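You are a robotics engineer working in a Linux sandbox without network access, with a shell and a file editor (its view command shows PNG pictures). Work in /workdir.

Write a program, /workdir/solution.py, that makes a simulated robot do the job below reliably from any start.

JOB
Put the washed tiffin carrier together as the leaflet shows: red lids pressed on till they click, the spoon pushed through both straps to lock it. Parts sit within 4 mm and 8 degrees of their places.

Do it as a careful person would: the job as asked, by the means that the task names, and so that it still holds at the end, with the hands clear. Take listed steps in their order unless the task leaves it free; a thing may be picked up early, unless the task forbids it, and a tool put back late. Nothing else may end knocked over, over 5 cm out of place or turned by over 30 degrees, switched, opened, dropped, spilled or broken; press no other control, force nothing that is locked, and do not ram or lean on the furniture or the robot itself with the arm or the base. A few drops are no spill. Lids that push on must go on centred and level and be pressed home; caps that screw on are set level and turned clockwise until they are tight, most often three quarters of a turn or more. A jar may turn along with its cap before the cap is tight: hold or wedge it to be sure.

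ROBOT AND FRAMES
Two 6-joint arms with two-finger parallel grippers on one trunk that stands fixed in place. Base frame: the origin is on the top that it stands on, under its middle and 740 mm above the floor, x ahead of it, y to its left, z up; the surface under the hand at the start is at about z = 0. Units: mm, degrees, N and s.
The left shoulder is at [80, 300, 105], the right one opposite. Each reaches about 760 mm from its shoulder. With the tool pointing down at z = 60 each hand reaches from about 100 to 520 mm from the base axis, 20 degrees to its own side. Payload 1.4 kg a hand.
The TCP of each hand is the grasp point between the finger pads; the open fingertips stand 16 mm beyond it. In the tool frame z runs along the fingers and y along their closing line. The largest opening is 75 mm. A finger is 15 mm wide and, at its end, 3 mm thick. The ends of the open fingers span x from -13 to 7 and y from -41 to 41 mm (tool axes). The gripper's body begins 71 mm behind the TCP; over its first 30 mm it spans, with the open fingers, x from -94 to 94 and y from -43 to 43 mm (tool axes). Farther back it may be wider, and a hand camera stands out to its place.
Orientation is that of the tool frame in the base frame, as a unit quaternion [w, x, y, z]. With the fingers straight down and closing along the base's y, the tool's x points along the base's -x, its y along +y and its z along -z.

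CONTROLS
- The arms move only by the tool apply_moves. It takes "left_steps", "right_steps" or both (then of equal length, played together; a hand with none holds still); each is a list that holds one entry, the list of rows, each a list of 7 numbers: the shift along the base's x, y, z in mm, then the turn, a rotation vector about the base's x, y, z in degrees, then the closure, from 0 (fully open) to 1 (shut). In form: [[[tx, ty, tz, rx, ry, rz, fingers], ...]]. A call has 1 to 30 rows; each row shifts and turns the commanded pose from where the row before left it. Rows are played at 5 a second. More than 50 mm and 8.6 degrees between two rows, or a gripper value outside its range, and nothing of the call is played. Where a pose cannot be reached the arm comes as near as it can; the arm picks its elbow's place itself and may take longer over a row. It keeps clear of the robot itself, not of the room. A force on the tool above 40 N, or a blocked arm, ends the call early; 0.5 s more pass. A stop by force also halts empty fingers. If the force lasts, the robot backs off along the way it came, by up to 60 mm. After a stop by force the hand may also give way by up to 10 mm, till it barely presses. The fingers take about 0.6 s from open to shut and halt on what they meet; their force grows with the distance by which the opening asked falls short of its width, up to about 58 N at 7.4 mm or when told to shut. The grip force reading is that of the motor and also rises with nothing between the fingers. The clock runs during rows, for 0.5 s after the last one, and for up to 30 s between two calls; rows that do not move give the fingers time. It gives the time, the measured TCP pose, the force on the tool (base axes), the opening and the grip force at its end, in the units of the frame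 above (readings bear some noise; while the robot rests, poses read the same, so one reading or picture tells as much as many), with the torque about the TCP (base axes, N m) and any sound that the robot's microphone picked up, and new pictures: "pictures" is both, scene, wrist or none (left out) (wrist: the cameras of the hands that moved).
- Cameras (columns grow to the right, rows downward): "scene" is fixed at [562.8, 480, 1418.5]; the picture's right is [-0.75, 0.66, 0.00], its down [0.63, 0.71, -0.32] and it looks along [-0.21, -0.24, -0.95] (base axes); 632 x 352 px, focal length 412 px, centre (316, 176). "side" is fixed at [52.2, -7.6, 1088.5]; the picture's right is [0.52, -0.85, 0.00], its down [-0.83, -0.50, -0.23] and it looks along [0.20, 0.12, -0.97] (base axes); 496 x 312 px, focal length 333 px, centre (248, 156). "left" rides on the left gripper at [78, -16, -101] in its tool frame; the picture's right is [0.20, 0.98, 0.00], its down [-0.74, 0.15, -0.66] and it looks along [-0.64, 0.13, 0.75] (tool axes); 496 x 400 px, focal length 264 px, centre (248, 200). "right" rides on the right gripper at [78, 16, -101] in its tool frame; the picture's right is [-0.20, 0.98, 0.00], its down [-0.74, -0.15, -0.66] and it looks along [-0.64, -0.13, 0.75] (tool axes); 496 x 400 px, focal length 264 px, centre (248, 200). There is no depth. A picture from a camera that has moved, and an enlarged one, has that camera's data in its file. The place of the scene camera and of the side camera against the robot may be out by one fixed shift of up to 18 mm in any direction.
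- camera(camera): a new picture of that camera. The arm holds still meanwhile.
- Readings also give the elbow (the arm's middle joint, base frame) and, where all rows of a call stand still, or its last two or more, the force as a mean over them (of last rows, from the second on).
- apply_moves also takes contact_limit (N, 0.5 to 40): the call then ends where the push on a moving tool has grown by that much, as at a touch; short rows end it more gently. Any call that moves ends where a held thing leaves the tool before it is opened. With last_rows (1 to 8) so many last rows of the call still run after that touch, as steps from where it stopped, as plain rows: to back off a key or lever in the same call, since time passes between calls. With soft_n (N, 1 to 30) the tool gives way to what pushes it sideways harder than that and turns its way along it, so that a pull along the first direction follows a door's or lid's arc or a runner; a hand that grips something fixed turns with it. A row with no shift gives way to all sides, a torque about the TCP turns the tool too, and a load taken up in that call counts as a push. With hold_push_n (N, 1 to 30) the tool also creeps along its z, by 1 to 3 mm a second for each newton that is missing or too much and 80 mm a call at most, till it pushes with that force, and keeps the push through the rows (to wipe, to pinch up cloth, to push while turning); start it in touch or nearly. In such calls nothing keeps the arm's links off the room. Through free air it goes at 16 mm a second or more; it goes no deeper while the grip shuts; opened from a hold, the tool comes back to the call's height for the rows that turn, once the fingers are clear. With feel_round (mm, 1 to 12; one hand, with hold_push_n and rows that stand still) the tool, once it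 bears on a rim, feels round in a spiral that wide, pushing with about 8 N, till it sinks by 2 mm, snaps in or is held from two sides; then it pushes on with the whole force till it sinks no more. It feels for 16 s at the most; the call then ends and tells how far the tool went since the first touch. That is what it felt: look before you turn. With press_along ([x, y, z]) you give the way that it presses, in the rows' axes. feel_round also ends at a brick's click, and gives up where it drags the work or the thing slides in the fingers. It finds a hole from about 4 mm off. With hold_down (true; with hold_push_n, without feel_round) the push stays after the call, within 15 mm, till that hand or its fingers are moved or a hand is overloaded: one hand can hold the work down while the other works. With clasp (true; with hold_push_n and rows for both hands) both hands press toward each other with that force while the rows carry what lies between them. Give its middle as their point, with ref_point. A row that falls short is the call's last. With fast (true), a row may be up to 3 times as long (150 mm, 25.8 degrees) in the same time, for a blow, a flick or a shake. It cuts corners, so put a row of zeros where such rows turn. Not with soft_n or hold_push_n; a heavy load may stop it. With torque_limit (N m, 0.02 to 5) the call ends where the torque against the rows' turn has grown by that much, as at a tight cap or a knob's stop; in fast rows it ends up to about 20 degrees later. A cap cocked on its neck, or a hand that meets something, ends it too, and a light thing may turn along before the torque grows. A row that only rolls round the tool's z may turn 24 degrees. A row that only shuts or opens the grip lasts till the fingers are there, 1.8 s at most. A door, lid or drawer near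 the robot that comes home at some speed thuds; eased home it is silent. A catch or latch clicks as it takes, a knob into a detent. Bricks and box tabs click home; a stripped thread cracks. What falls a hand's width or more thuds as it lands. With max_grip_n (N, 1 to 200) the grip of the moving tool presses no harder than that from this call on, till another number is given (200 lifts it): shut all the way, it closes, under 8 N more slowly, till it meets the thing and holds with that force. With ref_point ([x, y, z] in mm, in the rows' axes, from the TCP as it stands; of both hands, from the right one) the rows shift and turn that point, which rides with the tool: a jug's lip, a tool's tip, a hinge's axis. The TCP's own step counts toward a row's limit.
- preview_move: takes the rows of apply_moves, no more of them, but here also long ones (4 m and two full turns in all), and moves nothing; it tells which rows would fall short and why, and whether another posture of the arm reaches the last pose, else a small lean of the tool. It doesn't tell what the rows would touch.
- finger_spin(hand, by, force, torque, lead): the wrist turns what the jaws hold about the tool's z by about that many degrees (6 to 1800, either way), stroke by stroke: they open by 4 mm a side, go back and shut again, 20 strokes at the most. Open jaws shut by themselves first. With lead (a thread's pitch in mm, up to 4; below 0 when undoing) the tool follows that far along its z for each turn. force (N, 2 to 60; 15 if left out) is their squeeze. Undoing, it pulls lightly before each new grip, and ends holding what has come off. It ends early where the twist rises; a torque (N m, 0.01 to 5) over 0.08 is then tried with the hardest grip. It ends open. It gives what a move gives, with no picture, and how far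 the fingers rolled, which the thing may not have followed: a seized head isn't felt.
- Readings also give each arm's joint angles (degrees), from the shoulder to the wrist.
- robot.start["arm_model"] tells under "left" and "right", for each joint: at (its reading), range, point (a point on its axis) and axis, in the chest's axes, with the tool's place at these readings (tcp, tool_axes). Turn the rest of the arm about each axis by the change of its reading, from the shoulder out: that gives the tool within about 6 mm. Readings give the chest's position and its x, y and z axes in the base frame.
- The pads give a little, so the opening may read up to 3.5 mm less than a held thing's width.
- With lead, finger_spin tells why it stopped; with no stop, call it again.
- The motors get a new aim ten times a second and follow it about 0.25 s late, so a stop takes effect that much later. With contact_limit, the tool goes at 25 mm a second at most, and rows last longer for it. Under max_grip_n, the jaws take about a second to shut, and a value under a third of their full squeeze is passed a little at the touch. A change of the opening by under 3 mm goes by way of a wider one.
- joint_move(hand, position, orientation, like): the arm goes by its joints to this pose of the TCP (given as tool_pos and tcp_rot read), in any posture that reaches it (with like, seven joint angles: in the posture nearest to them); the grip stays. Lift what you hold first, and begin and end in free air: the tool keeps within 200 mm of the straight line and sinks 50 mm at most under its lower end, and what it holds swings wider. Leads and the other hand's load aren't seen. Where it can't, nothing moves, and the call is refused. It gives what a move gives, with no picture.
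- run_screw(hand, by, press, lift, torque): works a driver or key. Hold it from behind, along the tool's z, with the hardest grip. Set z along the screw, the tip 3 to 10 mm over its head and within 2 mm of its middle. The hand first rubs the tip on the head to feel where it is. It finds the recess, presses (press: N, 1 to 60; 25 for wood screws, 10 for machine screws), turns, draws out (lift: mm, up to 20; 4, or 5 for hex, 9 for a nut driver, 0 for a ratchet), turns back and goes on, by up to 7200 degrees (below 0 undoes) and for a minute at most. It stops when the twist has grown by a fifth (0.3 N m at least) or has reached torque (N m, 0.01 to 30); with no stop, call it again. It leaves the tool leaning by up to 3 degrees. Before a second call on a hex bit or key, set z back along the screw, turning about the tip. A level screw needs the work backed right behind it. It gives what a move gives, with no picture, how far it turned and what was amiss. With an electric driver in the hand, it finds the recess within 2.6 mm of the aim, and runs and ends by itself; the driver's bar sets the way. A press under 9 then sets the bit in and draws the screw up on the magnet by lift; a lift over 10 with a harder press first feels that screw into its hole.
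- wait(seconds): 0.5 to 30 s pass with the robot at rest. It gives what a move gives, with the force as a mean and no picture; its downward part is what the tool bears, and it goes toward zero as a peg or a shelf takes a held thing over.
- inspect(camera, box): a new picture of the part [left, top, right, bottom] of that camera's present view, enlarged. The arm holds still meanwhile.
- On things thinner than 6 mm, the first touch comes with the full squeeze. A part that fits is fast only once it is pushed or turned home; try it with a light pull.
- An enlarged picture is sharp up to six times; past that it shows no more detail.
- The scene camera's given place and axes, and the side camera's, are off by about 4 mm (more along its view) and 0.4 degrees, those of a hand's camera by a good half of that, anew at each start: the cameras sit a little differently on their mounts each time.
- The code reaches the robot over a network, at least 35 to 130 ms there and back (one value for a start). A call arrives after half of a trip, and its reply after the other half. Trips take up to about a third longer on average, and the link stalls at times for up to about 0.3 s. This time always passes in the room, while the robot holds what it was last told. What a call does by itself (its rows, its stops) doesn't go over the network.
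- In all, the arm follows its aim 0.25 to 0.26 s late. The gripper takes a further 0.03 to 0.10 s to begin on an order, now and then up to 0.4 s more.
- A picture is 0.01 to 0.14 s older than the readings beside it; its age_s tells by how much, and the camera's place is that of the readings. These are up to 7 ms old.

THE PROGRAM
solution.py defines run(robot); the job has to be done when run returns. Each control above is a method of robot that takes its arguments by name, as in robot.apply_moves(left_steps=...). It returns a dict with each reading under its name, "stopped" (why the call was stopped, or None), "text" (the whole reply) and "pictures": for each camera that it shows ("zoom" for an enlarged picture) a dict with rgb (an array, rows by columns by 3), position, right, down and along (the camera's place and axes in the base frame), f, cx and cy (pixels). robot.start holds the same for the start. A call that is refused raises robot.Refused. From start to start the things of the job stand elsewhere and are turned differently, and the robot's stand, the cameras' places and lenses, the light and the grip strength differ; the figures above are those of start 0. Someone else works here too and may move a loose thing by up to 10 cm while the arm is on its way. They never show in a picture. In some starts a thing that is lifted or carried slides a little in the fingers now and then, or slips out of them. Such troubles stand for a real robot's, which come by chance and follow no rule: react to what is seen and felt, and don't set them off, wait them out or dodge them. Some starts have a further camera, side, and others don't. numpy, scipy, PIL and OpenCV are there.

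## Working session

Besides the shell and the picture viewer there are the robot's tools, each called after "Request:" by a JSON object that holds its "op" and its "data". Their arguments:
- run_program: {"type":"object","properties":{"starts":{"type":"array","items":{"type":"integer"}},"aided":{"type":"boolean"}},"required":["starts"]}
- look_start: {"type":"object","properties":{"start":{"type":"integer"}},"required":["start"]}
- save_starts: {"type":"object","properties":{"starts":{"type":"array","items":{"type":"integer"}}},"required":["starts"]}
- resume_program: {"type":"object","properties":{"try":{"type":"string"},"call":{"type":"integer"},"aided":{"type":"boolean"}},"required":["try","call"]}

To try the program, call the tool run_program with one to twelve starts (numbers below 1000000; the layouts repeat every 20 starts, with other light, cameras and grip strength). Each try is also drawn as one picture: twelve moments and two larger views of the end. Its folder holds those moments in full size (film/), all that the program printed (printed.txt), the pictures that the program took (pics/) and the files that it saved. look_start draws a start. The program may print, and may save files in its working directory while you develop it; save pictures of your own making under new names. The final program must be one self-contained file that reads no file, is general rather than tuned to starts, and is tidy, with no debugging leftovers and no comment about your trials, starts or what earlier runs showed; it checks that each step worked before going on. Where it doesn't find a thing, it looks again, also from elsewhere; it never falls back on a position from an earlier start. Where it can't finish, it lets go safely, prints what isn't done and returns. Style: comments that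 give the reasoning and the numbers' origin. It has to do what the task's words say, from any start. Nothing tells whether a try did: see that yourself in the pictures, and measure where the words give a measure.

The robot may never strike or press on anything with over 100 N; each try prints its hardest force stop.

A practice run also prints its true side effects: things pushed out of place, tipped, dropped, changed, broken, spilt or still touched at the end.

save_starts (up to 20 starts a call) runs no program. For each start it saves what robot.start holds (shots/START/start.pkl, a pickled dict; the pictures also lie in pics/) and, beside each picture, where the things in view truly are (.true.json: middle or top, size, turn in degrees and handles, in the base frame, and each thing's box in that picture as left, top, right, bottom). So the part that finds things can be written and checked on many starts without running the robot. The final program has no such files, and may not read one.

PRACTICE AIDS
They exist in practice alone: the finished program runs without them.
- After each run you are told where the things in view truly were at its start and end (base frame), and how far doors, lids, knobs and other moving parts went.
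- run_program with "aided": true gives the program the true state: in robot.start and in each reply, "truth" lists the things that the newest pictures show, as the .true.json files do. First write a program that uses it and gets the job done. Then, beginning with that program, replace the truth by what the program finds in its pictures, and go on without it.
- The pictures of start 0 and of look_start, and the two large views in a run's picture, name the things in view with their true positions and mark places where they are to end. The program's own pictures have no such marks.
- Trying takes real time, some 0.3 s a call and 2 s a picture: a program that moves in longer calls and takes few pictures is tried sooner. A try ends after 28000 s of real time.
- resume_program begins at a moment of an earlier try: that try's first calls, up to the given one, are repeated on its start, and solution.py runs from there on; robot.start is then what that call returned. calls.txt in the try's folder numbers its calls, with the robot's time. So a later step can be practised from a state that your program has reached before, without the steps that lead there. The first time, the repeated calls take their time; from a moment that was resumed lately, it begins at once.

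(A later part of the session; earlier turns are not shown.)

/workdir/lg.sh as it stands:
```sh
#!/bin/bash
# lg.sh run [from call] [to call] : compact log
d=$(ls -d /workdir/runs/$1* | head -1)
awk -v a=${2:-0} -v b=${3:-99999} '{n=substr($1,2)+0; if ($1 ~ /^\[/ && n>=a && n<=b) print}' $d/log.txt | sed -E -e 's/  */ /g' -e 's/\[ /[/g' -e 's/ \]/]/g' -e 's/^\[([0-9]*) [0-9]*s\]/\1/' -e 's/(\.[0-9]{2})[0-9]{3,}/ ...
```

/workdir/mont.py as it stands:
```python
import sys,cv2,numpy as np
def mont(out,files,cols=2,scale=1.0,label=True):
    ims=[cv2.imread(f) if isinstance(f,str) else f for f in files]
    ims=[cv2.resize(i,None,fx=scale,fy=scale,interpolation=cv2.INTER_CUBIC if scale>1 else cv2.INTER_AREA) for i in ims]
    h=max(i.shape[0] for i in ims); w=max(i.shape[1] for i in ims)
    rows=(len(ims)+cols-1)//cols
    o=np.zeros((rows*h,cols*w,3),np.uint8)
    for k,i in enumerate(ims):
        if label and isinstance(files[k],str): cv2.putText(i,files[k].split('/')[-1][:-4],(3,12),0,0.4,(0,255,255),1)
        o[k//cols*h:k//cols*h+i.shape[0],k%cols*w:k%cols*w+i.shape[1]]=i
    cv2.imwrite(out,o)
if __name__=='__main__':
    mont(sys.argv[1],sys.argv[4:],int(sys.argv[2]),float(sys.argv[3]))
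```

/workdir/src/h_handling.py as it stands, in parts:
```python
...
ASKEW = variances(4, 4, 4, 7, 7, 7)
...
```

```bash
cd /workdir && W=140 ./lg.sh 027_start48 828 925
```

```text
829 see 829 pot: OK 0.88/0/164 [-0.7 -0.2 0.4 -0.5 0.5 0.4] sd [1.8 1.2 1.5]
829 way 22 0 4.41
832 see 832 two-well tin: OK 0.76/2/366 0.77/1/366 [-0.6 -0. -0.5 -0. 0.3 -0.6] sd [1.7 1.6 1.4]
832 see 832 frame: OK 0.74/2/205 [-0. 0.1 0.3 -0. -0.2 0.] sd [0.8 0.9 0.5]
832 way 22 0 4.13
835 see 835 pot: OK 0.90/0/166 [-0.2 -0.1 0. -0.1 -0.1 0.] sd [0.9 0.2 0.2]
835 see 835 two-well tin: OK 0.77/3/221 0.78/2/221 [0.1 0.4 0.5 0.4 0.1 -0.3] sd [1.1 1.1 1.]
835 see 835 frame: OK 0.80/3/170 [-0.5 -0.7 -0.3 -0.2 0.2 0.1] sd [0.5 0.7 0.4]
836 glide l z=168.6 miss [1.6 -3.3 2.] 1.0 F [-2. 0. -2.] 
837 glide l z=168.6 miss [2.2 -1.4 1.9] 0.7 F [-3. 3. -4.] 
838 glide l z=168.6 miss [0.7 -1.9 1.1] 0.5 F [-1. -0. -1.] 
839 glide l z=168.6 miss [0.1 -0.2 -0.3] 0.3 F [-2. 3. -3.] 
840 glide l z=149.0 miss [1.3 -0.2 1.3] 0.4 F [2. -2. 2.] 
841 glide l z=129.3 miss [0.9 1.1 0.3] 0.4 F [2. -2. 2.] 
842 glide l z=109.6 miss [0.9 0.7 1.1] 0.4 F [2. -2. 2.] 
844 see 844 pot: OK 0.68/3/123 1.00/3/122 [-4.7 -0.6 -5.2 -1.2 8.6 0.7] sd [0.7 0.2 0.2]
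844 see 844 two-well tin: OK 0.84/1/284 0.85/1/283 [-0.6 0. 0.4 -0.2 0.1 0.1] sd [1.2 1.3 1.2]
844 see 844 frame: OK 0.88/2/220 [0.3 -0.1 0.2 -0.1 -0.1 -0.] sd [0.4 0.6 0.3]
844 slid [-3.09 -0.12 -3.61 -0.33 -8.52 1.4]
845 glide l z=109.6 miss [1.6 0. 1.1] 0.5 F [3. -2. 2.] 
846 glide l z=109.6 miss [-1.4 -0.8 -0.8] 0.7 F [-1. 1. -3.] 
847 glide l z=109.6 miss [-0.6 0.1 -0.7] 0.5 F [-1. 1. -1.] 
848 glide l z=107.6 miss [-0.3 0. -1.4] 0.3 F [-0. 0. 2.] 
849 glide l z=105.6 miss [-0.6 1.1 -0.9] 0.3 F [-0. 1. 2.] 
850 glide l z=103.6 miss [0. 0.2 -0.3] 0.2 F [2. -1. 1.] 
851 glide l z=101.6 miss [-0.4 0.6 -1.3] 0.3 F [-0. -0. 2.] 
852 glide l z=99.6 miss [-1.4 0.7 -2.1] 0.9 F [0. -1. 5.] 
854 see 854 two-well tin: OK 0.74/1/120 0.75/0/120 [-0.8 1.2 -0.2 0.1 -0. 0.2] sd [1.9 1.9 1.7]
854 see 854 deep tin: OK 0.81/9/73 [-0.3 -0.1 0.4 -0.2 0.3 -0.3] sd [0.7 0.7 0.2]
854 see 854 frame: OK 0.94/3/189 [-0. -0.3 0.1 -0.1 -0.1 0.1] sd [0.6 0.7 0.1]
854 enter 3 0 False [-2.13 2.68 0.29 0.] [2.67 0.25 -2.13 -0.26 -0.13 0.19]
857 glide l z=168.2 miss [-0.9 -1.4 -0.8] 0.3 F [0. 0. -3.] 
858 glide l z=198.2 miss [0.7 0.4 -0.5] 0.5 F [-2. 2. -3.] 
860 see 860 pot: OK 0.68/30/163 0.92/4/165 [6.6 0.4 3.7 1.2 -8.6 0.] sd [2.2 2.2 1.7]
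860 after True [3.16 5.38 8.45 0.]
860 TROUBLE the pot doesn't sit right
862 glide l z=216.8 miss [0.1 -0.4 0.8] 0.4 F [-3. 2. -4.] 
863 glide l z=236.8 miss [0.5 0.6 1.2] 0.2 F [-1. 2. -5.] 
863 fetch pot left lack 0.0 seat [3.07 -3.89] [353.95 130.47 106.83] tilt 38.00 [-0.58 5.51 32.92]
863 PICK left pot
867 see 867 pot: OK 0.83/2/164 0.83/0/164 [2. 1.8 -0.9 -0.1 -0.1 -0.] sd [2.2 2. 1.7]
868 glide l z=198.9 miss [-0.6 -2.1 0.4] 0.6 F [-5. -0. -3.] 
869 glide l z=186.1 miss [1.4 -0.1 -0.2] 0.3 F [5. 0. 2.] 
870 glide l z=173.4 miss [0.6 -0.1 1.6] 0.3 F [5. -1. 2.] 
871 glide l z=160.7 miss [0.5 -0.1 -0.5] 0.2 F [5. -0. 3.] 
873 see 873 pot: OK 0.87/6/150 [-0.6 -0.3 1.8 -0.2 0.3 -0.] sd [0.8 1.2 1.]
874 glide l z=161.7 miss [-0.4 0.2 -0.3] 0.7 F [5. -0. 1.] 
875 glide l z=152.3 miss [-0.4 0.3 -0.5] 0.5 F [3. 1. 2.] 
876 glide l z=142.9 miss [-0.2 -0.2 1.] 0.3 F [4. 0. 2.] 
877 glide l z=139.9 miss [-0.9 0.2 -0.3] 0.5 F [3. -1. 2.] 
879 glide l z=122.4 miss [-6.2 -2. 0.8] 2.0 F [-5. -1. -4.] 
880 glide l z=137.8 miss [-5. -1.8 1.6] 1.3 F [-3. -1. -5.] 
881 glide l z=153.1 miss [-0.7 -0.5 0.9] 0.4 F [-4. 1. -5.] 
882 glide l z=168.4 miss [-11.6 2.7 -0.7] 2.3 F [-6. 1. -6.] 
882 width 46.2
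882 PLACE left pot
884 see 884 pot: NO 0.51/9/187 0.53/2/185 [0.9 -2.9 3.8 -2.5 -1.5 -3.2] sd [1.3 1.8 1.3]
884 TROUBLE the pot isn't seen in the hand
884 PLACE left pot
886 see 886 pot: OK 0.55/11/185 0.55/2/186 [1.1 -3.5 3.5 -2.4 -2. -6.] sd [1.3 1.8 1.3]
886 way 9 0 9.36
890 see 890 pot: OK 0.48/1/186 0.67/13/182 [-5.2 3. -1.2 2.5 8.3 2.6] sd [0.4 0.9 0.4]
890 slid [-2.3 0.04 0.01 -4.06 -4.2 6.93]
891 glide l z=64.0 miss [2.7 1.7 2.5] 1.1 F [-3. 8. -3.] 
892 glide l z=64.0 miss [1.5 -1.3 1.] 0.9 F [-0. 2. -1.] 
893 glide l z=64.0 miss [1.2 -0.7 -0.2] 0.9 F [-3. 8. -3.] 
894 glide l z=64.0 miss [0.1 -1.9 -0.2] 1.0 F [-4. 8. -3.] 
895 glide l z=64.0 miss [1.8 -3.2 3.3] 1.3 F [3. -6. -1.] 
896 glide l z=64.0 miss [0.2 -1.9 1.9] 0.9 F [-1. -0. -4.] 
897 glide l z=46.0 miss [0.5 -1.6 -0.7] 0.7 F [3. -5. 0.] 
898 glide l z=28.0 miss [-0.2 -0.1 -1.4] 0.4 F [0. -0. 1.] 
899 glide l z=10.0 miss [0.3 -1.7 -2.6] 0.5 F [1. -2. 8.] 
901 see 901 pot: OK 0.67/4/176 0.67/4/171 [0.3 -0.8 -0. 0.4 -0.2 -0.2] sd [0.5 1.2 0.4]
902 glide l z=10.0 miss [-0.9 -2.5 -2.8] 0.5 F [2. -4. 8.] 
903 glide l z=10.0 miss [-0.1 -1.4 -2.8] 1.2 F [-3. 6. 5.] 
904 glide l z=10.0 miss [-2. -2.9 -2.8] 1.1 F [-4. 5. 4.] 
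905 glide l z=10.0 miss [-2.2 -2.7 -2.6] 1.0 F [-4. 6. 5.] 
906 glide l z=10.0 miss [-1.9 -2.5 -2.4] 1.0 F [1. -2. 7.] 
907 glide l z=10.0 miss [-0.6 -1.7 -2.] 1.0 F [1. -3. 10.] 
908 glide l z=8.0 miss [-1.5 -2.9 -3.1] 0.9 F [1. -4. 14.] 
911 glide l z=73.8 miss [-0.3 -0. 2.3] 0.5 F [1. -1. -2.] 
912 glide l z=103.8 miss [-0.2 -0.1 -0.] 0.4 F [-1. 1. -2.] 
914 see 914 pot: OK 0.64/22/174 0.86/4/174 [0.8 -0.7 7.7 -0.2 -6.9 -0.] sd [2.6 2.5 1.1]
914 after True [7.24 0.94 6.87 0.]
914 truth pickle pot [348.0, -41.0, 25.0] 75.0 7 [7.0, 44.0] belief [350.41 -39.18 11.24] 108.0
914 fetch pot left lack 0.0 seat [3.07 -3.93] [350.41 -39.18 11.24] tilt 38.00 [3.71 -4.12 32.92]
914 PICK left pot
919 see 919 pot: OK 0.65/2/180 0.67/1/180 [-0. -0.9 -0.8 0.2 -0.5 0.] sd [1.7 2. 1.6]
920 glide l z=103.9 miss [2. -1.1 0.6] 0.6 F [-3. 1. -2.] 
921 glide l z=91.1 miss [-0.8 0.4 -0.7] 0.6 F [-4. 2. 1.] 
922 glide l z=78.4 miss [-0.3 -0. -0.2] 0.6 F [-0. 1. 0.] 
923 glide l z=65.7 miss [0.3 -0.3 -2.] 0.5 F [1. -1. 4.] 
925 see 925 pot: NO 0.49/8/188 0.50/5/188 [-3. 4.4 -1.4 -0. -0.5 -0.] sd [1. 0.9 0.8]
925 TROUBLE the pot isn't where it was
```

```bash
cd /workdir && S=1.25 C=3 python3 vs.py 027_start48 835 844 854 && cp tmp/a.png tmp/b.png && RAW=1 S=1.25 C=3 python3 vs.py 027_start48 835 844 854 && python3 -c "
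import cv2,numpy as np
cv2.imwrite('tmp/a.png',np.vstack([cv2.imread('tmp/b.png'),cv2.imread('tmp/a.png')]))"
```

```text
(no output)
```

View /workdir/tmp/a.png

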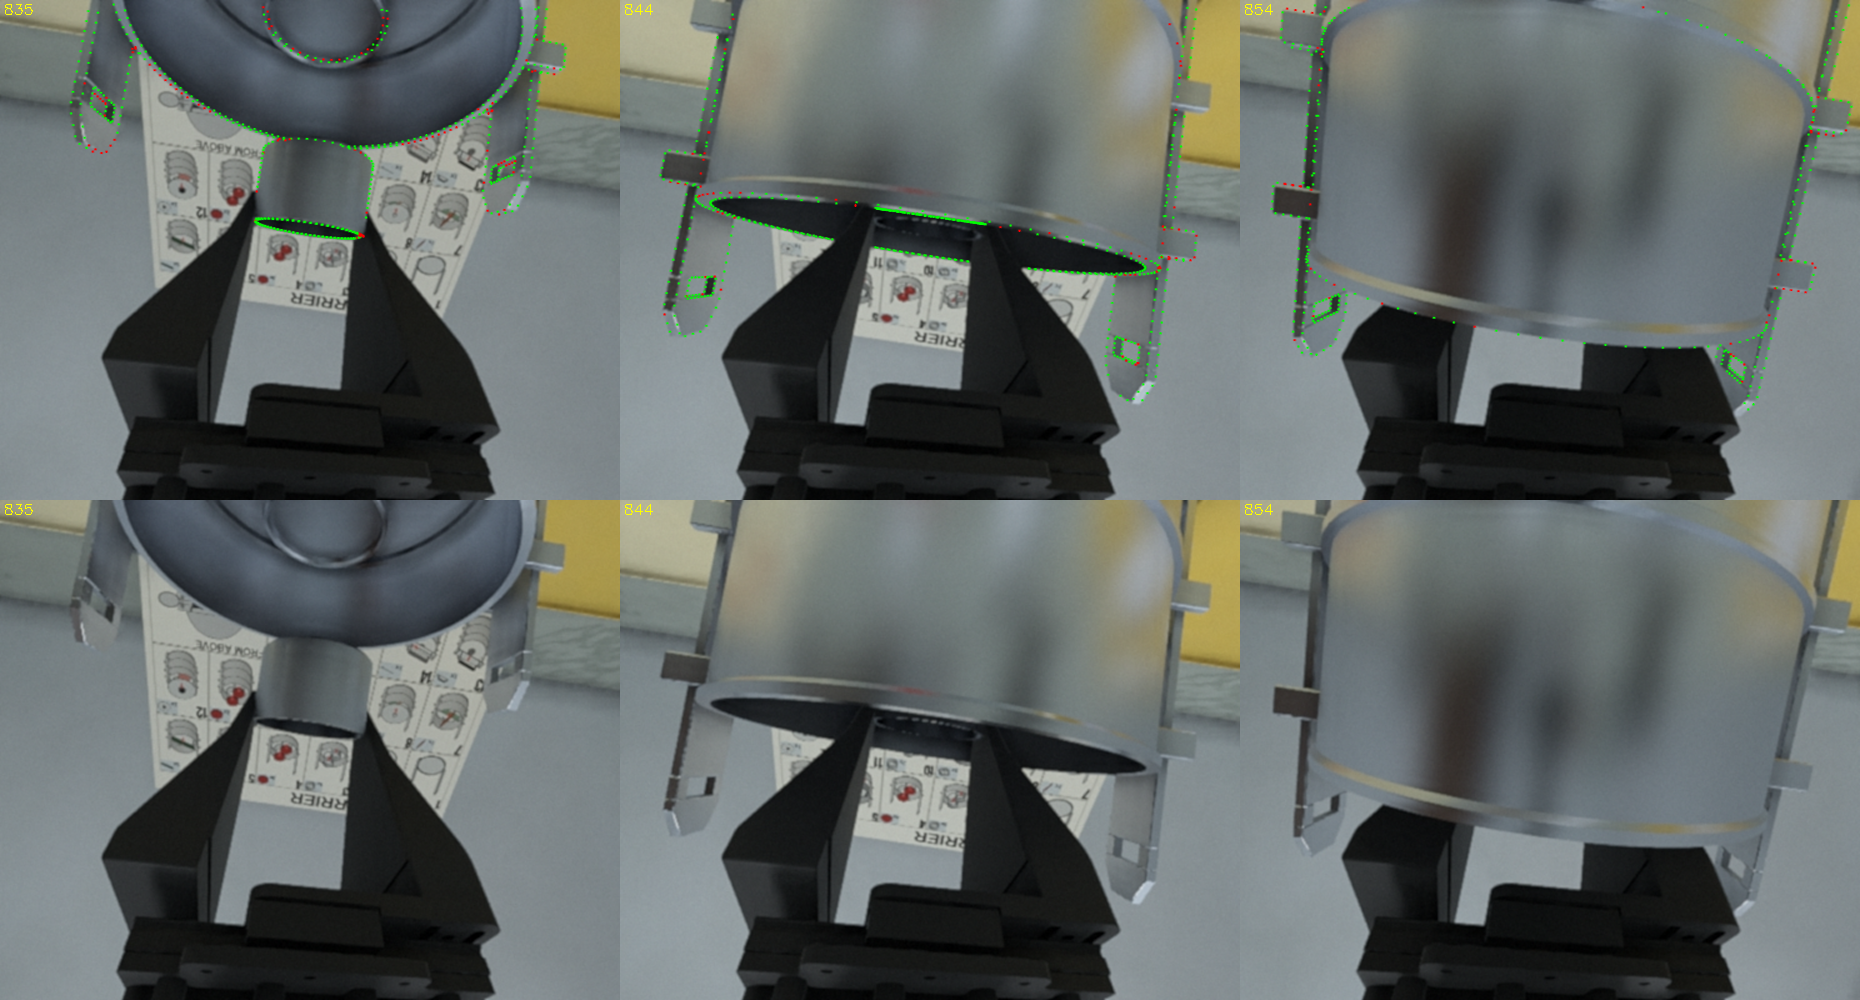

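```bash
cd /workdir
W=125 ./lg.sh 027_start54 1340 1356 | grep -v "knobbed\|handle"; echo ...;  W=125 ./lg.sh 027_start54 1420 1456 | grep -v "knobbed\|handle"
```

```text
1340 see 1340 frame: OK 0.76/1/162 [-0.1 0.3 0. 0. 0. -0.1] sd [0.3 0.6 0.2]
1340 see 1340 spoon: OK 0.84/2/104 [0.2 0.1 0.2 0.2 -0.2 0.] sd [0.7 0.8 0.4]
1341 glide r z=169.7 miss [-1.7 -0.3 -0.9] 0.1 F [1. 2. -0.] 
1342 glide r z=169.7 miss [0.6 -0.5 -0.1] 0.2 F [4. 1. 3.] 
1343 glide r z=169.7 miss [0.5 -0.5 0.1] 0.2 F [2. -1. -0.] 
1344 glide r z=169.7 miss [0.3 -0.2 -1.1] 0.4 F [-4. -2. -3.] 
1345 glide r z=169.7 miss [-0.4 -0.6 -1.5] 0.4 F [-3. -2. -4.] 
1346 glide r z=169.7 miss [-0.1 0.2 0.6] 0.4 F [1. -2. 0.] 
1347 glide r z=169.7 miss [0.8 1.4 2.2] 0.4 F [4. -0. 2.] 
1349 see 1349 spoon: OK 0.79/1/202 0.80/0/200 [-0. -0.1 -0.1 0.1 -0.1 0.1] sd [0.5 0.1 0.4]
1349 see 1349 frame: OK 0.73/1/229 [0.2 -0.5 -0.1 -0.1 -0. 0.1] sd [0.7 0.5 0.2]
1350 see 1350 frame: OK 0.75/0/152 [-0.1 0.2 0. 0. 0. -0.] sd [0.3 0.6 0.1]
1350 see 1350 spoon: OK 0.84/4/99 [-0.3 0.2 -0.4 -0.1 -0.3 0.] sd [0.6 0.7 0.3]
1350 enter 156.2 0 False [152.77 2.07 0.91 0.07] [152.77 -0.5 -2.01 0.01 -0.91 0.07]
1351 glide r z=169.7 miss [1.7 7.6 7.] 2.0 F [-4. -7. -3.] 
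1353 see 1353 spoon: OK 0.84/8/186 [0.1 0.1 0.9 0. 0.5 -0.1] sd [0.4 0.1 0.4]
1353 see 1353 frame: OK 0.67/7/240 [-0.7 0.5 -0.1 0.1 0. -0.2] sd [0.5 0.4 0.2]
1354 see 1354 frame: OK 0.76/1/163 [-0. 0.2 -0. -0. 0. 0.] sd [0.4 0.6 0.1]
1354 see 1354 spoon: OK 0.75/14/109 [0. 0.1 1. -0.3 0.6 0.] sd [0.6 0.6 0.3]
1355 glide r z=169.7 miss [-3.5 -1.5 -0.9] 0.6 F [4. 3. 2.] 
1356 glide r z=169.7 miss [-2.7 -1. -1.4] 0.6 F [4. 3. 2.] 
1356 TROUBLE the spoon sticks on its way in
...
1420 glide r z=169.7 miss [0.3 0. -0.] 0.2 F [2. 2. 0.] 
1421 glide r z=169.7 miss [-0.2 1. -1.5] 0.3 F [-4. -6. -5.] 
1422 glide r z=169.7 miss [-0.4 -0.3 -1.5] 0.3 F [-5. -6. -4.] 
1423 glide r z=169.7 miss [0.7 0.5 0.1] 0.2 F [-2. -4. -2.] 
1424 glide r z=169.7 miss [-1.2 -0.9 -0.8] 0.2 F [-4. -6. -4.] 
1426 see 1426 spoon: NO 0.52/2/140 [-0.2 -0.2 0.2 0. 0. -0.] sd [0.3 0.1 0.4]
1426 see 1426 frame: OK 0.86/2/321 [0.2 0. 0. -0. 0. -0.2] sd [0.6 0.4 0.2]
1427 see 1427 frame: OK 0.70/1/151 [0.1 0.1 -0.1 0. -0. -0.1] sd [0.3 0.4 0.1]
1427 see 1427 spoon: OK 0.79/2/185 [0.6 0.1 -0.2 0. -0.1 -0.] sd [0.5 0.3 0.4]
1427 enter 22.90 0 False [18.09 1.18 0.54 0.29] [18.09 0.7 -0.95 0.36 -0.4 -0.28]
1428 glide r z=169.7 miss [0.7 0. 0.4] 0.2 F [-4. -6. -4.] 
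1430 see 1430 spoon: OK 0.57/5/146 [-0.2 -0.2 0.2 0. -0. 0.1] sd [0.3 0.1 0.4]
1430 see 1430 frame: OK 0.87/1/325 [-0. 0. 0. -0. 0. -0.1] sd [0.5 0.4 0.2]
1431 see 1431 frame: OK 0.71/1/153 [0.1 0.1 -0.1 0. -0. -0.] sd [0.2 0.4 0.1]
1431 see 1431 spoon: OK 0.73/1/187 [0.4 0. -0. 0. -0.1 0.] sd [0.4 0.3 0.3]
1432 glide r z=169.7 miss [0.2 -0.4 0.2] 0.4 F [-4. -5. -4.] 
1434 see 1434 spoon: NO 0.46/1/134 [-0. 0.1 0.1 -0. 0. 0.] sd [0.3 0. 0.4]
1434 see 1434 frame: OK 0.88/0/322 [0. -0.1 -0. -0. 0. -0.1] sd [0.5 0.3 0.2]
1435 see 1435 frame: OK 0.67/0/152 [0. 0. -0. 0. -0. -0.] sd [0.2 0.3 0.1]
1435 see 1435 spoon: OK 0.77/1/187 [0.3 0.1 -0.3 0. -0.1 -0.] sd [0.4 0.3 0.4]
1435 slid [-0.98 -0.12 1.55 -0.22 -3.05 0.11]
1439 glide r z=200.0 miss [-1.1 -1.7 -1.4] 0.6 F [-5. -6. -5.] 
1440 glide r z=220.0 miss [-1.3 -0.6 -0.3] 0.5 F [-4. -6. -4.] 
1442 see 1442 spoon: OK 0.59/1/146 0.70/6/110 [-5.9 -0.7 -2.7 3.1 -13.3 -0.7] sd [1. 1. 0.8]
1442 after True [-5.75 2.74 13.64 1.04]
1442 TROUBLE the spoon doesn't sit right
1443 fetch spoon right lack 0.0 seat [-2.88 11.34] [337.03 145.11 167.07] tilt 42.0 [88.52 -0. 10.07]
1443 PICK right spoon
1447 see 1447 spoon: OK 0.70/5/99 0.72/3/94 [-2.5 1.6 -1.5 -0. -0.8 -0.6] sd [2.8 1.1 1.8]
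1448 glide r z=256.0 miss [1. -1.8 1.1] 0.7 F [6. 5. 4.] 
1449 glide r z=241.4 miss [-0. -0.1 0.9] 0.4 F [6. 5. 5.] 
1450 glide r z=226.8 miss [0.2 0.8 1.] 0.4 F [5. 4. 4.] 
1451 glide r z=212.2 miss [0.4 -0.3 0.2] 0.3 F [5. 4. 4.] 
1453 see 1453 spoon: NO 0.40/7/96 0.56/31/120 [-13.4 19.5 6.4 -0.2 0.9 6.8] sd [2.2 1.1 1.5]
1453 TROUBLE the spoon isn't where it was
1455 glide r z=232.9 miss [-2.1 -1.5 -2.1] 0.9 F [-5. -5. -5.] 
1456 glide r z=252.9 miss [-0.2 -0.8 -1.1] 0.8 F [-5. -5. -6.] 
```

```bash
cd /workdir && S=1.25 C=3 python3 vs.py 027_start54 1350 1435 1442 && cp tmp/a.png tmp/b.png && RAW=1 S=1.25 C=3 python3 vs.py 027_start54 1354 1447 1442 && python3 -c "
import cv2,numpy as np
cv2.imwrite('tmp/a.png',np.vstack([cv2.imread('tmp/b.png'),cv2.imread('tmp/a.png')]))"
```

```text
(no output)
```

View /workdir/tmp/a.png

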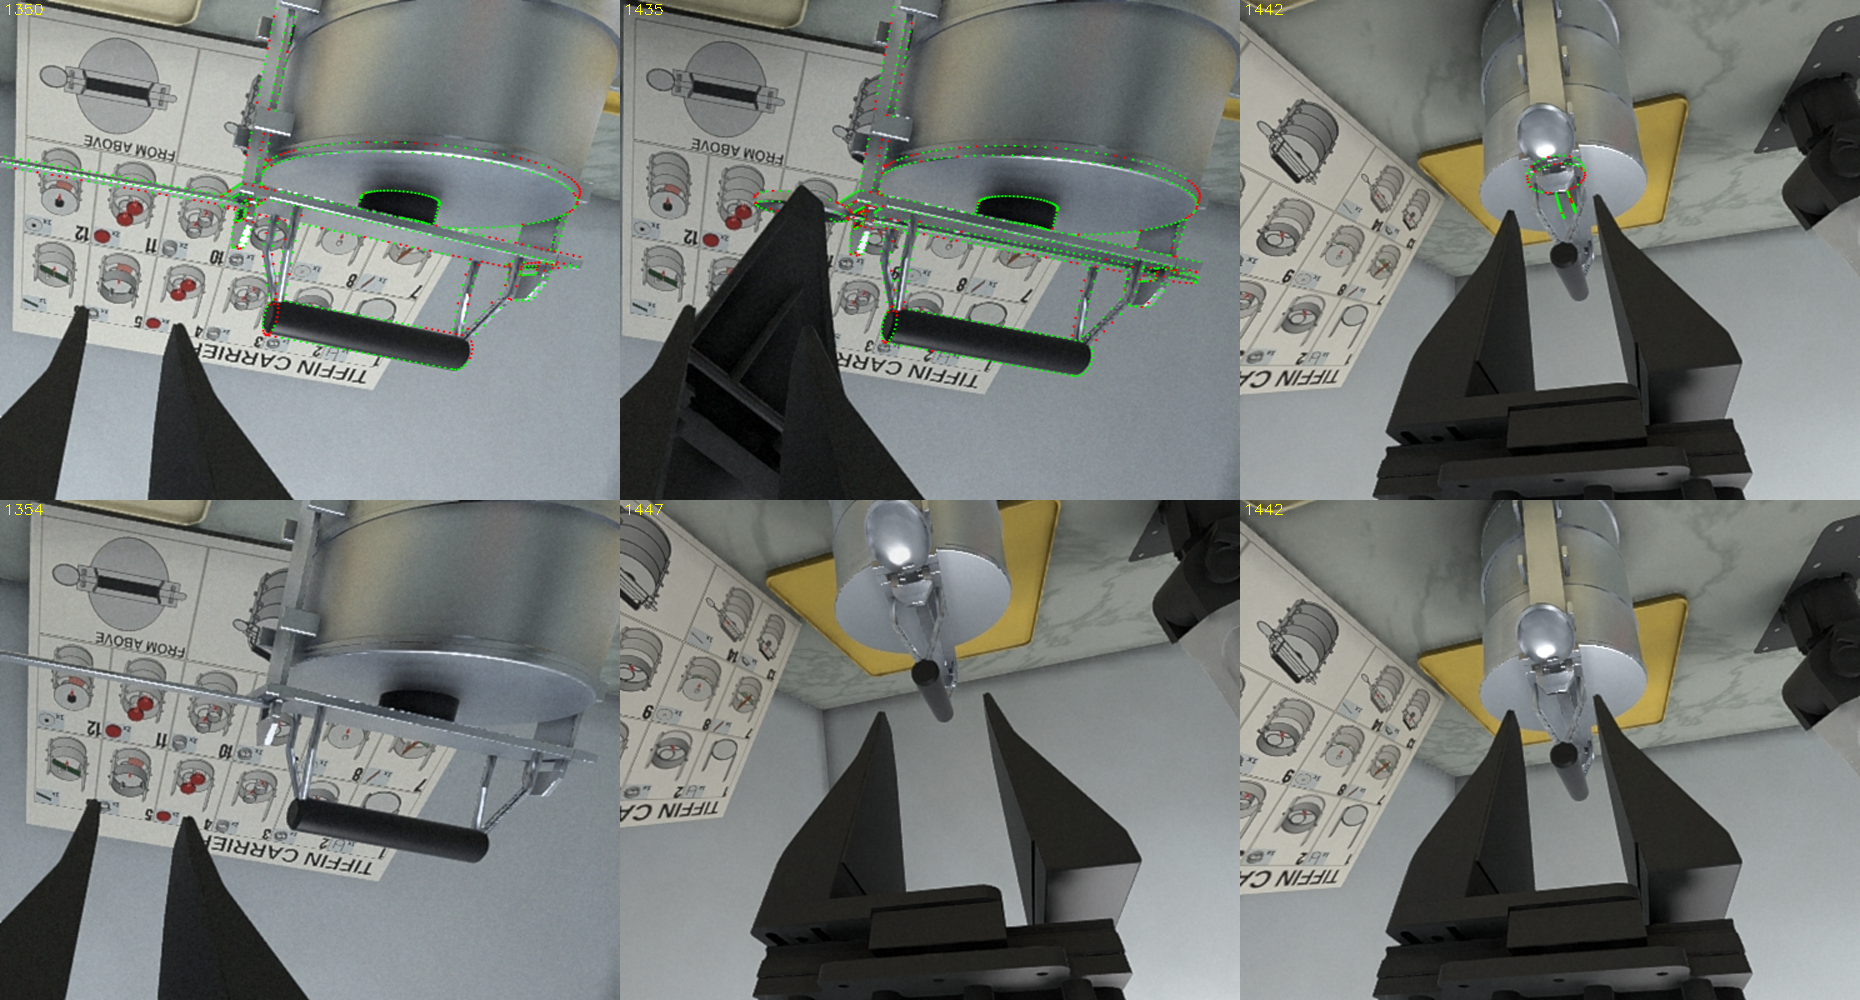

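```bash
cd /workdir
for r in 44 41 56; do echo "== $r"; grep -E "TROUBLE|reply|slid|enter" runs/027_start$r/log.txt | grep -v "'heard': 'snap'" | sed -E -e 's/ +/ /g' -e 's/(\.[0-9]{2})[0-9]{3,}/\1/g' | cut -c1-118 | grep -B7 -A2 TROUBLE | tail -42; done
```

```text
== 44
[120 171s] enter 6 0 False [-1.79 0.69 0.2 0.68] [ 0.44 0.53 -1.79 0.02 -0.2 -0.68]
[172 236s] enter 3 0 True [0.23 1.53 0.78 0. ] [ 1.1 1.06 0.23 -0.31 -0.71 0.49]
[217 296s] enter 3 0 True [-0.17 0.61 0.11 0. ] [ 0.12 0.6 -0.17 0.03 -0.1 -0.07]
[358 492s] slid [ -2.14 0.02 3.35 1.31 -17.33 -6.79]
[374 508s] slid [ 1.06 -0.6 -0.15 -3.67 -6.29 2.78]
[384 516s] enter 6 0 False [-0.19 5.72 1.26 0.29] [-5.22 -2.32 -0.19 -0.17 1.25 -0.28]
[390 522s] TROUBLE the deep tin doesn't sit right
[460 602s] enter 6 0 False [0.06 2.33 0.57 0.27] [-1.6 -1.69 0.06 -0.38 0.42 -0.26]
[515 673s] enter 26.0 0 True [25.04 0.81 1.3 0.08] [ 0.81 -0.05 23.94 0.46 -1.21 0.09]
--
[597 744s] enter 26.0 5 False [24.56 0.91 0.89 0.33] [ 0.91 -0.1 23.77 0.14 -0.88 0.33]
[617 761s] enter 26.0 6 False [19.95 0.64 0.66 0.79] [-0.07 -0.63 19.39 0.21 -0.62 -0.79]
[680 844s] enter 26.0 0 False [21.44 0.44 0.22 0.19] [-0.26 0.35 21.37 0.2 -0.09 0.19]
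[700 861s] enter 14.0 0 False [9.76 0.66 0.55 0.11] [ 0.37 0.54 9.76 0.55 0. -0.11]
[760 933s] enter 3 0 True [0.41 2.11 0.97 0. ] [ 1.92 0.88 0.41 0.91 0.34 -0.21]
[799 990s] slid [ 1.72 0.15 1.33 0.05 -9.31 -0.4 ]
[811 1001s] slid [ 1.3 0.02 0.24 -0.21 -4.56 -0.73]
[816 1007s] TROUBLE the two-well tin has slid too far in the hand
[853 1045s] enter 6 0 False [0.1 1.75 0.32 0.07] [-1.39 -1.07 0.1 0.1 0.3 0.07]
[895 1098s] enter 3 0 True [0.43 0.46 0.5 0. ] [ 0.05 -0.46 0.43 0.45 0.21 0.01]
== 41
[101 142s] enter 6 0 True [-2.24 2.79 0.26 0.35] [-2.14 -1.78 -2.24 -0.18 0.19 -0.35]
[147 198s] enter 3 0 True [0.51 1.14 0.74 0. ] [ 0.87 -0.75 0.51 0.25 -0.69 -0.18]
[196 260s] enter 3 0 True [-0.21 1.7 0.31 0. ] [-1.63 -0.48 -0.21 -0.12 0.29 0.39]
[353 452s] enter 6 0 True [0.36 0.44 0.32 0.39] [-0.44 -0.02 0.36 -0.08 -0.31 0.39]
[402 511s] TROUBLE the right hand doesn't get to where it is sent
[406 514s] TROUBLE the long divider sits badly in the hand
[486 606s] enter 26.0 0 False [22.87 0.53 1.01 0.22] [-0.48 -0.22 22.29 0.79 -0.64 0.22]
[568 717s] slid [-2.04 0.22 2.61 -0.1 -0.73 0.42]
[588 736s] enter 26.0 0 True [25.7 1.9 1.87 0. ] [ 1.81 -0.59 24.25 -0.46 -1.82 -0. ]
[608 753s] enter 26.0 1 False [22.88 0.31 1.03 0.01] [ 0.14 0.28 22.21 -0.61 -0.83 0.01]
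[626 769s] enter 14.0 0 True [14.18 0.17 1.39 0.08] [-0.05 -0.17 13.22 -0.7 -1.2 -0.09]
[639 780s] enter 14.0 1 True [14.2 0.17 1.3 0.16] [ 0.07 0.16 13.26 -0.56 -1.17 0.16]
[657 795s] enter 14.0 2 False [11.45 0.53 1.42 0.06] [ 0.24 0.47 10.49 -0.74 -1.21 -0.07]
[722 877s] enter 3 0 True [0.39 1.31 1.4 0. ] [-0.09 1.3 0.39 0.49 -1.31 0.93]
[761 927s] slid [ -1.56 -0.11 4.87 2.23 -10.56 -6. ]
[769 936s] TROUBLE the left hand doesn't get to where it is sent
[811 982s] enter 6 0 False [ 5.61 10.33 3.23 0.09] [ -0.89 -10.29 5.61 -3.15 0.72 -0.07]
[814 984s] slid [-0.64 -0.07 0.78 -3.47 0.62 -2.04]
--
[910 1063s] enter 6 6 False [3.48 9.46 3.5 0.02] [-4.7 -8.21 3.48 -3.23 1.36 0.02]
[927 1077s] slid [ 2.23 0.46 -2.74 -0.74 0.3 -2.51]
[927 1077s] enter 6 7 False [ 4.44 13.07 3.77 0.7 ] [ -0.72 -13.05 4.44 -3.73 0.6 -0.68]
[939 1086s] slid [ 2.24 1.28 -2.53 1.31 0.38 2.64]
[939 1086s] enter 6 8 False [3.69 5.41 3.51 0.93] [-2.56 -4.77 3.69 -3.37 0.97 0.96]
[956 1100s] slid [ 2.33 -0.32 -2.81 3.63 0.23 2.86]
[956 1100s] enter 6 9 False [ 4.56 10.51 3.59 2.58] [ -1.61 -10.38 4.56 -3.5 0.78 2.61]
[962 1108s] TROUBLE the two-well tin doesn't go into its place
[1046 1198s] enter 6 0 False [-0.32 1.25 1.25 0.07] [-0.99 -0.76 -0.32 -1.25 0.03 0.07]
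[1092 1258s] enter 3 0 True [0.98 1.49 1.39 0. ] [-1.48 0.2 0.98 0.31 1.35 -0.02]
[1182 1367s] enter 3 0 True [0.48 0.7 1.8 0. ] [ 0.67 -0.18 0.48 -0.65 -1.68 -0.13]
[1362 1581s] enter 6 0 True [-0.89 0.6 0.75 0. ] [-0.6 0.02 -0.89 -0.05 -0.75 -0.28]
[1422 1648s] enter 3 0 False [0.45 1.99 0.77 0.1 ] [ 1.81 -0.83 0.45 -0.75 -0.17 0.1 ]
[1474 1704s] enter 156.2 0 False [152.5 0.99 0.55 0.1 ] [152.5 0.32 -0.94 0.44 -0.34 -0.1 ]
[1480 1713s] TROUBLE the spoon sticks on its way in
[1511 1752s] enter 156.2 0 False [153.86 0.74 0.05 0.21] [153.86 -0.74 -0.02 0.02 -0.05 -0.21]
[1558 1801s] enter 22.90 0 False [18.96 0.62 0.17 0.05] [18.96 -0.62 0.07 0.04 0.16 0.05]
== 56
[519 676s] enter 26.0 0 False [21.04 0.44 0.86 0.57] [-0.01 -0.44 20.77 0.79 0.34 0.57]
[542 696s] enter 14.0 0 False [10.09 0.75 0.82 0.36] [ 0.14 0.74 9.89 0.78 0.25 -0.37]
[608 778s] enter 3 0 True [0.53 1.59 0.82 0. ] [0.71 1.42 0.53 0.47 0.68 0.83]
[668 848s] enter 6 0 False [-0.14 0.78 0.78 0.32] [-0.77 -0.16 -0.14 0.49 -0.6 0.32]
[716 908s] enter 3 0 True [0.72 1.28 1.31 0. ] [-0.21 1.27 0.72 1.3 -0.1 0.17]
[762 968s] enter 3 0 True [0.51 0.19 1.6 0. ] [ 0.14 -0.13 0.51 0.78 1.39 -0.52]
[954 1196s] enter 6 0 True [-0.62 1.73 0.32 0. ] [ 1.26 1.19 -0.62 0.07 0.31 0.84]
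[1008 1257s] TROUBLE the right hand doesn't get to where it is sent
[1037 1285s] slid [ 0.46 0.21 0.12 1.39 -3.15 -1.29]
[1044 1293s] TROUBLE the right hand doesn't get to where it is sent
[1129 1388s] enter 3 0 False [-0.24 2.05 1. 0.08] [ 1.98 0.53 -0.24 0.95 -0.3 -0.08]
[1228 1520s] enter 156.2 0 False [150.86 1.42 5.89 0.53] [150.86 -1.34 0.46 -5.88 -0.26 0.52]
```

```bash
cd /workdir && W=125 ./lg.sh 027_start44 340 392 | grep -v "red lid\|pot"; echo; W=125 ./lg.sh 027_start44 780 816 | grep -v "divider\|flat"
```

```text
340 glide l z=64.3 miss [0.3 -0.8 0.2] 0.4 F [-0. 0. 2.] 
341 glide l z=61.3 miss [-0.1 -0.5 0.6] 0.3 F [-4. 3. -0.] 
343 glide l z=90.5 miss [-1.3 0.8 0.8] 0.1 F [1. 0. -4.] 
344 glide l z=120.5 miss [0.4 -0.6 0.4] 0.1 F [0. 0. -4.] 
344 width 2.4
344 PLACE left deep tin
346 see 346 deep tin: OK 0.81/2/374 0.83/1/380 [0.4 -0.3 -0.4 -0.1 0.2 1.5] sd [3.2 2. 2.]
346 way 0 0 11.42
349 see 349 two-well tin: OK 0.87/0/403 [0.5 -0.2 -0.1 -0. -0.1 0.1] sd [1.2 1.3 0.8]
349 see 349 frame: OK 0.83/1/387 [-0.1 -0.1 -0.2 -0. -0.1 -0.] sd [0.4 0.6 0.5]
349 way 0 0 11.42
352 see 352 deep tin: OK 0.84/2/377 0.83/1/380 [-0.4 -0.2 -0.3 0. -0. 0.] sd [0.4 0.3 0.3]
353 glide l z=194.0 miss [2.5 -5.9 4.5] 1.5 F [-1. 2. -3.] 
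354 glide l z=194.0 miss [-0.1 -1.6 -0.1] 0.4 F [1. -1. -1.] 
355 glide l z=169.1 miss [0.4 -0.5 -1.6] 0.4 F [1. -4. 7.] 
356 glide l z=144.2 miss [-6.1 1.8 -6.2] 2.0 F [-1. -3. 11.] 
358 see 358 deep tin: OK 0.11/1/365 0.88/14/225 [14.4 -1.8 8.6 -1.1 -17.8 -5.4] sd [0.3 0.3 0.2]
358 see 358 two-well tin: OK 0.87/3/96 [-0.1 -1.3 0. -0. 0.1 0.2] sd [1. 1. 0.7]
358 slid [-2.14 0.02 3.35 1.31 -17.33 -6.79]
359 glide l z=144.2 miss [-2.8 -4.2 0.6] 1.1 F [-1. 0. -0.] 
360 glide l z=144.2 miss [2.2 -1.5 2.] 0.8 F [0. 1. 1.] 
361 glide l z=144.2 miss [1.8 -1. 3.4] 0.9 F [-2. 1. -2.] 
362 glide l z=144.2 miss [-0.5 -0.4 2.] 0.8 F [-3. 3. -4.] 
363 glide l z=144.2 miss [-0.4 0.5 0.7] 0.7 F [-2. 1. -5.] 
364 glide l z=142.3 miss [1.1 -1.6 1.8] 0.9 F [3. -4. 2.] 
365 glide l z=140.4 miss [0.4 -0.6 0.1] 0.7 F [2. -2. 1.] 
366 glide l z=138.6 miss [-0.8 0.3 -0.5] 0.7 F [2. -2. 3.] 
367 glide l z=136.7 miss [-0.6 2. -2.] 0.8 F [-0. 1. 1.] 
368 glide l z=120.5 miss [-1.4 0.1 -0.3] 0.4 F [-1. 2. -1.] 
369 glide l z=104.3 miss [0.6 -1.5 2.1] 0.3 F [4. -3. 1.] 
370 glide l z=88.1 miss [0.3 -1.5 -0.5] 0.2 F [0. -0. 1.] 
371 glide l z=71.9 miss [-0.1 0.5 0.3] 0.1 F [-0. 1. 2.] 
372 glide l z=55.6 miss [-0.4 -0.6 0.1] 0.2 F [-0. -0. 0.] 
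374 see 374 deep tin: OK 0.42/41/213 0.90/8/215 [3.3 5. -4.1 6. -4.8 -1.1] sd [0.4 0.4 0.2]
374 see 374 two-well tin: OK 0.78/24/115 [6.9 -1.2 -1.1 -0.3 -0.2 0.5] sd [1.6 1.5 1.3]
374 slid [1.06 -0.6 -0.15 -3.67 -6.29 2.78]
375 glide l z=55.6 miss [2.9 -3.9 3.2] 0.9 F [2. -2. -0.] 
376 glide l z=55.6 miss [-0.2 0.3 0.3] 0.2 F [-2. 4. -3.] 
377 glide l z=53.5 miss [0. -0.2 -0.2] 0.1 F [2. -1. -1.] 
378 glide l z=51.3 miss [-0.6 0.4 -1.2] 0.3 F [-0. 1. 1.] 
379 glide l z=49.1 miss [-0.3 -0.7 0.5] 0.1 F [0. 1. 1.] 
380 glide l z=47.0 miss [0.1 -0.1 0.] 0.2 F [-2. 5. -0.] 
381 glide l z=44.8 miss [-1.8 0.1 -1.6] 0.3 F [-1. 1. 4.] 
382 glide l z=42.6 miss [-1.5 1.8 -3.6] 0.8 F [0. 2. 10.] 
384 see 384 deep tin: OK 0.71/2/211 0.85/15/222 [-0.3 -0.1 -0.2 0.1 0. -0.1] sd [0.4 0.4 0.2]
384 see 384 two-well tin: OK 0.86/3/80 [3.3 0.6 -0.2 -0.1 -0.5 0.2] sd [1.9 1.8 1.6]
384 enter 6 0 False [-0.19 5.72 1.26 0.29] [-5.22 -2.32 -0.19 -0.17 1.25 -0.28]
387 glide l z=130.6 miss [-2. -1.1 0.2] 0.6 F [-1. 0. -3.] 
388 glide l z=160.6 miss [-1.7 -0.4 0.] 0.6 F [-0. -0. -3.] 
390 see 390 deep tin: OK 0.73/19/353 0.85/2/341 [0.7 0. 2.8 -0.3 2.1 8.8] sd [2.1 1.9 1.6]
390 after True [2.43 0.54 2.15 8.66]
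390 TROUBLE the deep tin doesn't sit right
392 glide l z=180.7 miss [-1.3 -0.9 0.8] 0.4 F [-1. -2. -2.] 

780 glide l z=52.4 miss [-1.7 -0.5 -0.8] 0.3 F [0. 0. 2.] 
781 glide l z=52.4 miss [-1.2 -1. -1.2] 0.5 F [3. 2. 1.] 
782 glide l z=52.4 miss [-0.9 -1. -1.] 0.5 F [1. 1. 2.] 
784 glide l z=83.0 miss [-0.5 -0.7 0.5] 0.3 F [1. 0. -4.] 
785 glide l z=113.0 miss [0. -0.4 0.4] 0.3 F [0. 1. -4.] 
785 width 2.4
785 PLACE left two-well tin
787 see 787 two-well tin: OK 0.85/0/313 0.85/0/313 [0.3 0.2 -0.1 -0.1 0.2 -0.7] sd [3.4 1.3 2.]
787 way 0 0 12.0
791 see 791 deep tin: OK 0.88/2/382 [1.2 -1. 0. -0.4 0.3 0.4] sd [2.4 2.2 2.2]
791 see 791 two-well tin: OK 0.84/3/202 [0.4 0.1 -0.3 0.1 -0. 0.] sd [0.4 0.9 0.4]
791 see 791 frame: OK 0.80/3/425 [0.1 0.8 0.2 0.1 -0.1 0.1] sd [0.3 0.6 0.3]
791 way 0 0 12.0
794 see 794 two-well tin: OK 0.84/2/314 0.85/0/314 [0. -0.1 -0.3 -0.1 -0. -0.] sd [0.4 0.2 0.3]
795 glide l z=194.0 miss [-0.1 -1.4 2.9] 0.5 F [-4. 2. -5.] 
796 glide l z=173.6 miss [0.9 -1.5 -1.2] 0.6 F [4. -2. 7.] 
797 glide l z=153.2 miss [0.1 -0.3 1.] 0.4 F [4. -4. 3.] 
799 see 799 two-well tin: OK 0.31/1/312 0.88/2/249 [6.5 3.1 2. 3.8 -8.5 -0.3] sd [0.4 0.2 0.2]
799 slid [1.72 0.15 1.33 0.05 -9.31 -0.4]
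800 glide l z=153.2 miss [1.5 -2.1 -2.3] 0.5 F [3. -2. 8.] 
801 glide l z=153.2 miss [1.2 0.2 0.3] 0.4 F [0. 1. 2.] 
802 glide l z=153.2 miss [0.1 -0.1 1.] 0.3 F [-4. 2. -4.] 
803 glide l z=151.3 miss [0.9 -0.1 -0.1] 0.4 F [1. -0. 1.] 
804 glide l z=149.4 miss [-0.6 0.3 -0.2] 0.2 F [1. -1. 1.] 
805 glide l z=147.5 miss [-0.6 0.5 -0.2] 0.3 F [1. -1. 2.] 
806 glide l z=145.7 miss [0.5 -0.8 2.3] 0.4 F [4. -3. 1.] 
807 glide l z=133.2 miss [-0.2 -0.4 0.9] 0.3 F [3. -3. 2.] 
808 glide l z=120.8 miss [-0.3 -0.6 -0.2] 0.3 F [5. -4. 1.] 
809 glide l z=108.4 miss [0.4 -0.4 -0.1] 0.2 F [5. -4. 1.] 
811 see 811 two-well tin: OK 0.61/61/196 0.83/1/195 [3.2 1.3 0.5 1.7 -4.2 -0.7] sd [0.5 0.3 0.3]
811 see 811 frame: OK 0.90/4/169 [-1.2 0.3 0.8 -0.2 0.1 -0.2] sd [1.1 1.1 0.8]
811 slid [1.3 0.02 0.24 -0.21 -4.56 -0.73]
812 glide l z=125.6 miss [-1.6 1.5 -1.] 0.7 F [-4. 4. -4.] 
813 glide l z=142.7 miss [-2.2 1.2 -1.1] 0.9 F [-4. 3. -4.] 
814 glide l z=159.8 miss [-3.1 3. -0.9] 0.9 F [-3. 3. -5.] 
815 glide l z=176.9 miss [-1. 0. -0.3] 0.3 F [-3. 2. -5.] 
816 glide l z=194.0 miss [0.3 0.5 0.7] 0.4 F [-4. 2. -6.] 
816 TROUBLE the two-well tin has slid too far in the hand
```

```bash
cd /workdir && S=1.25 C=3 python3 vs.py 027_start44 349 352 358 791 794 799
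```

```text
(no output)
```

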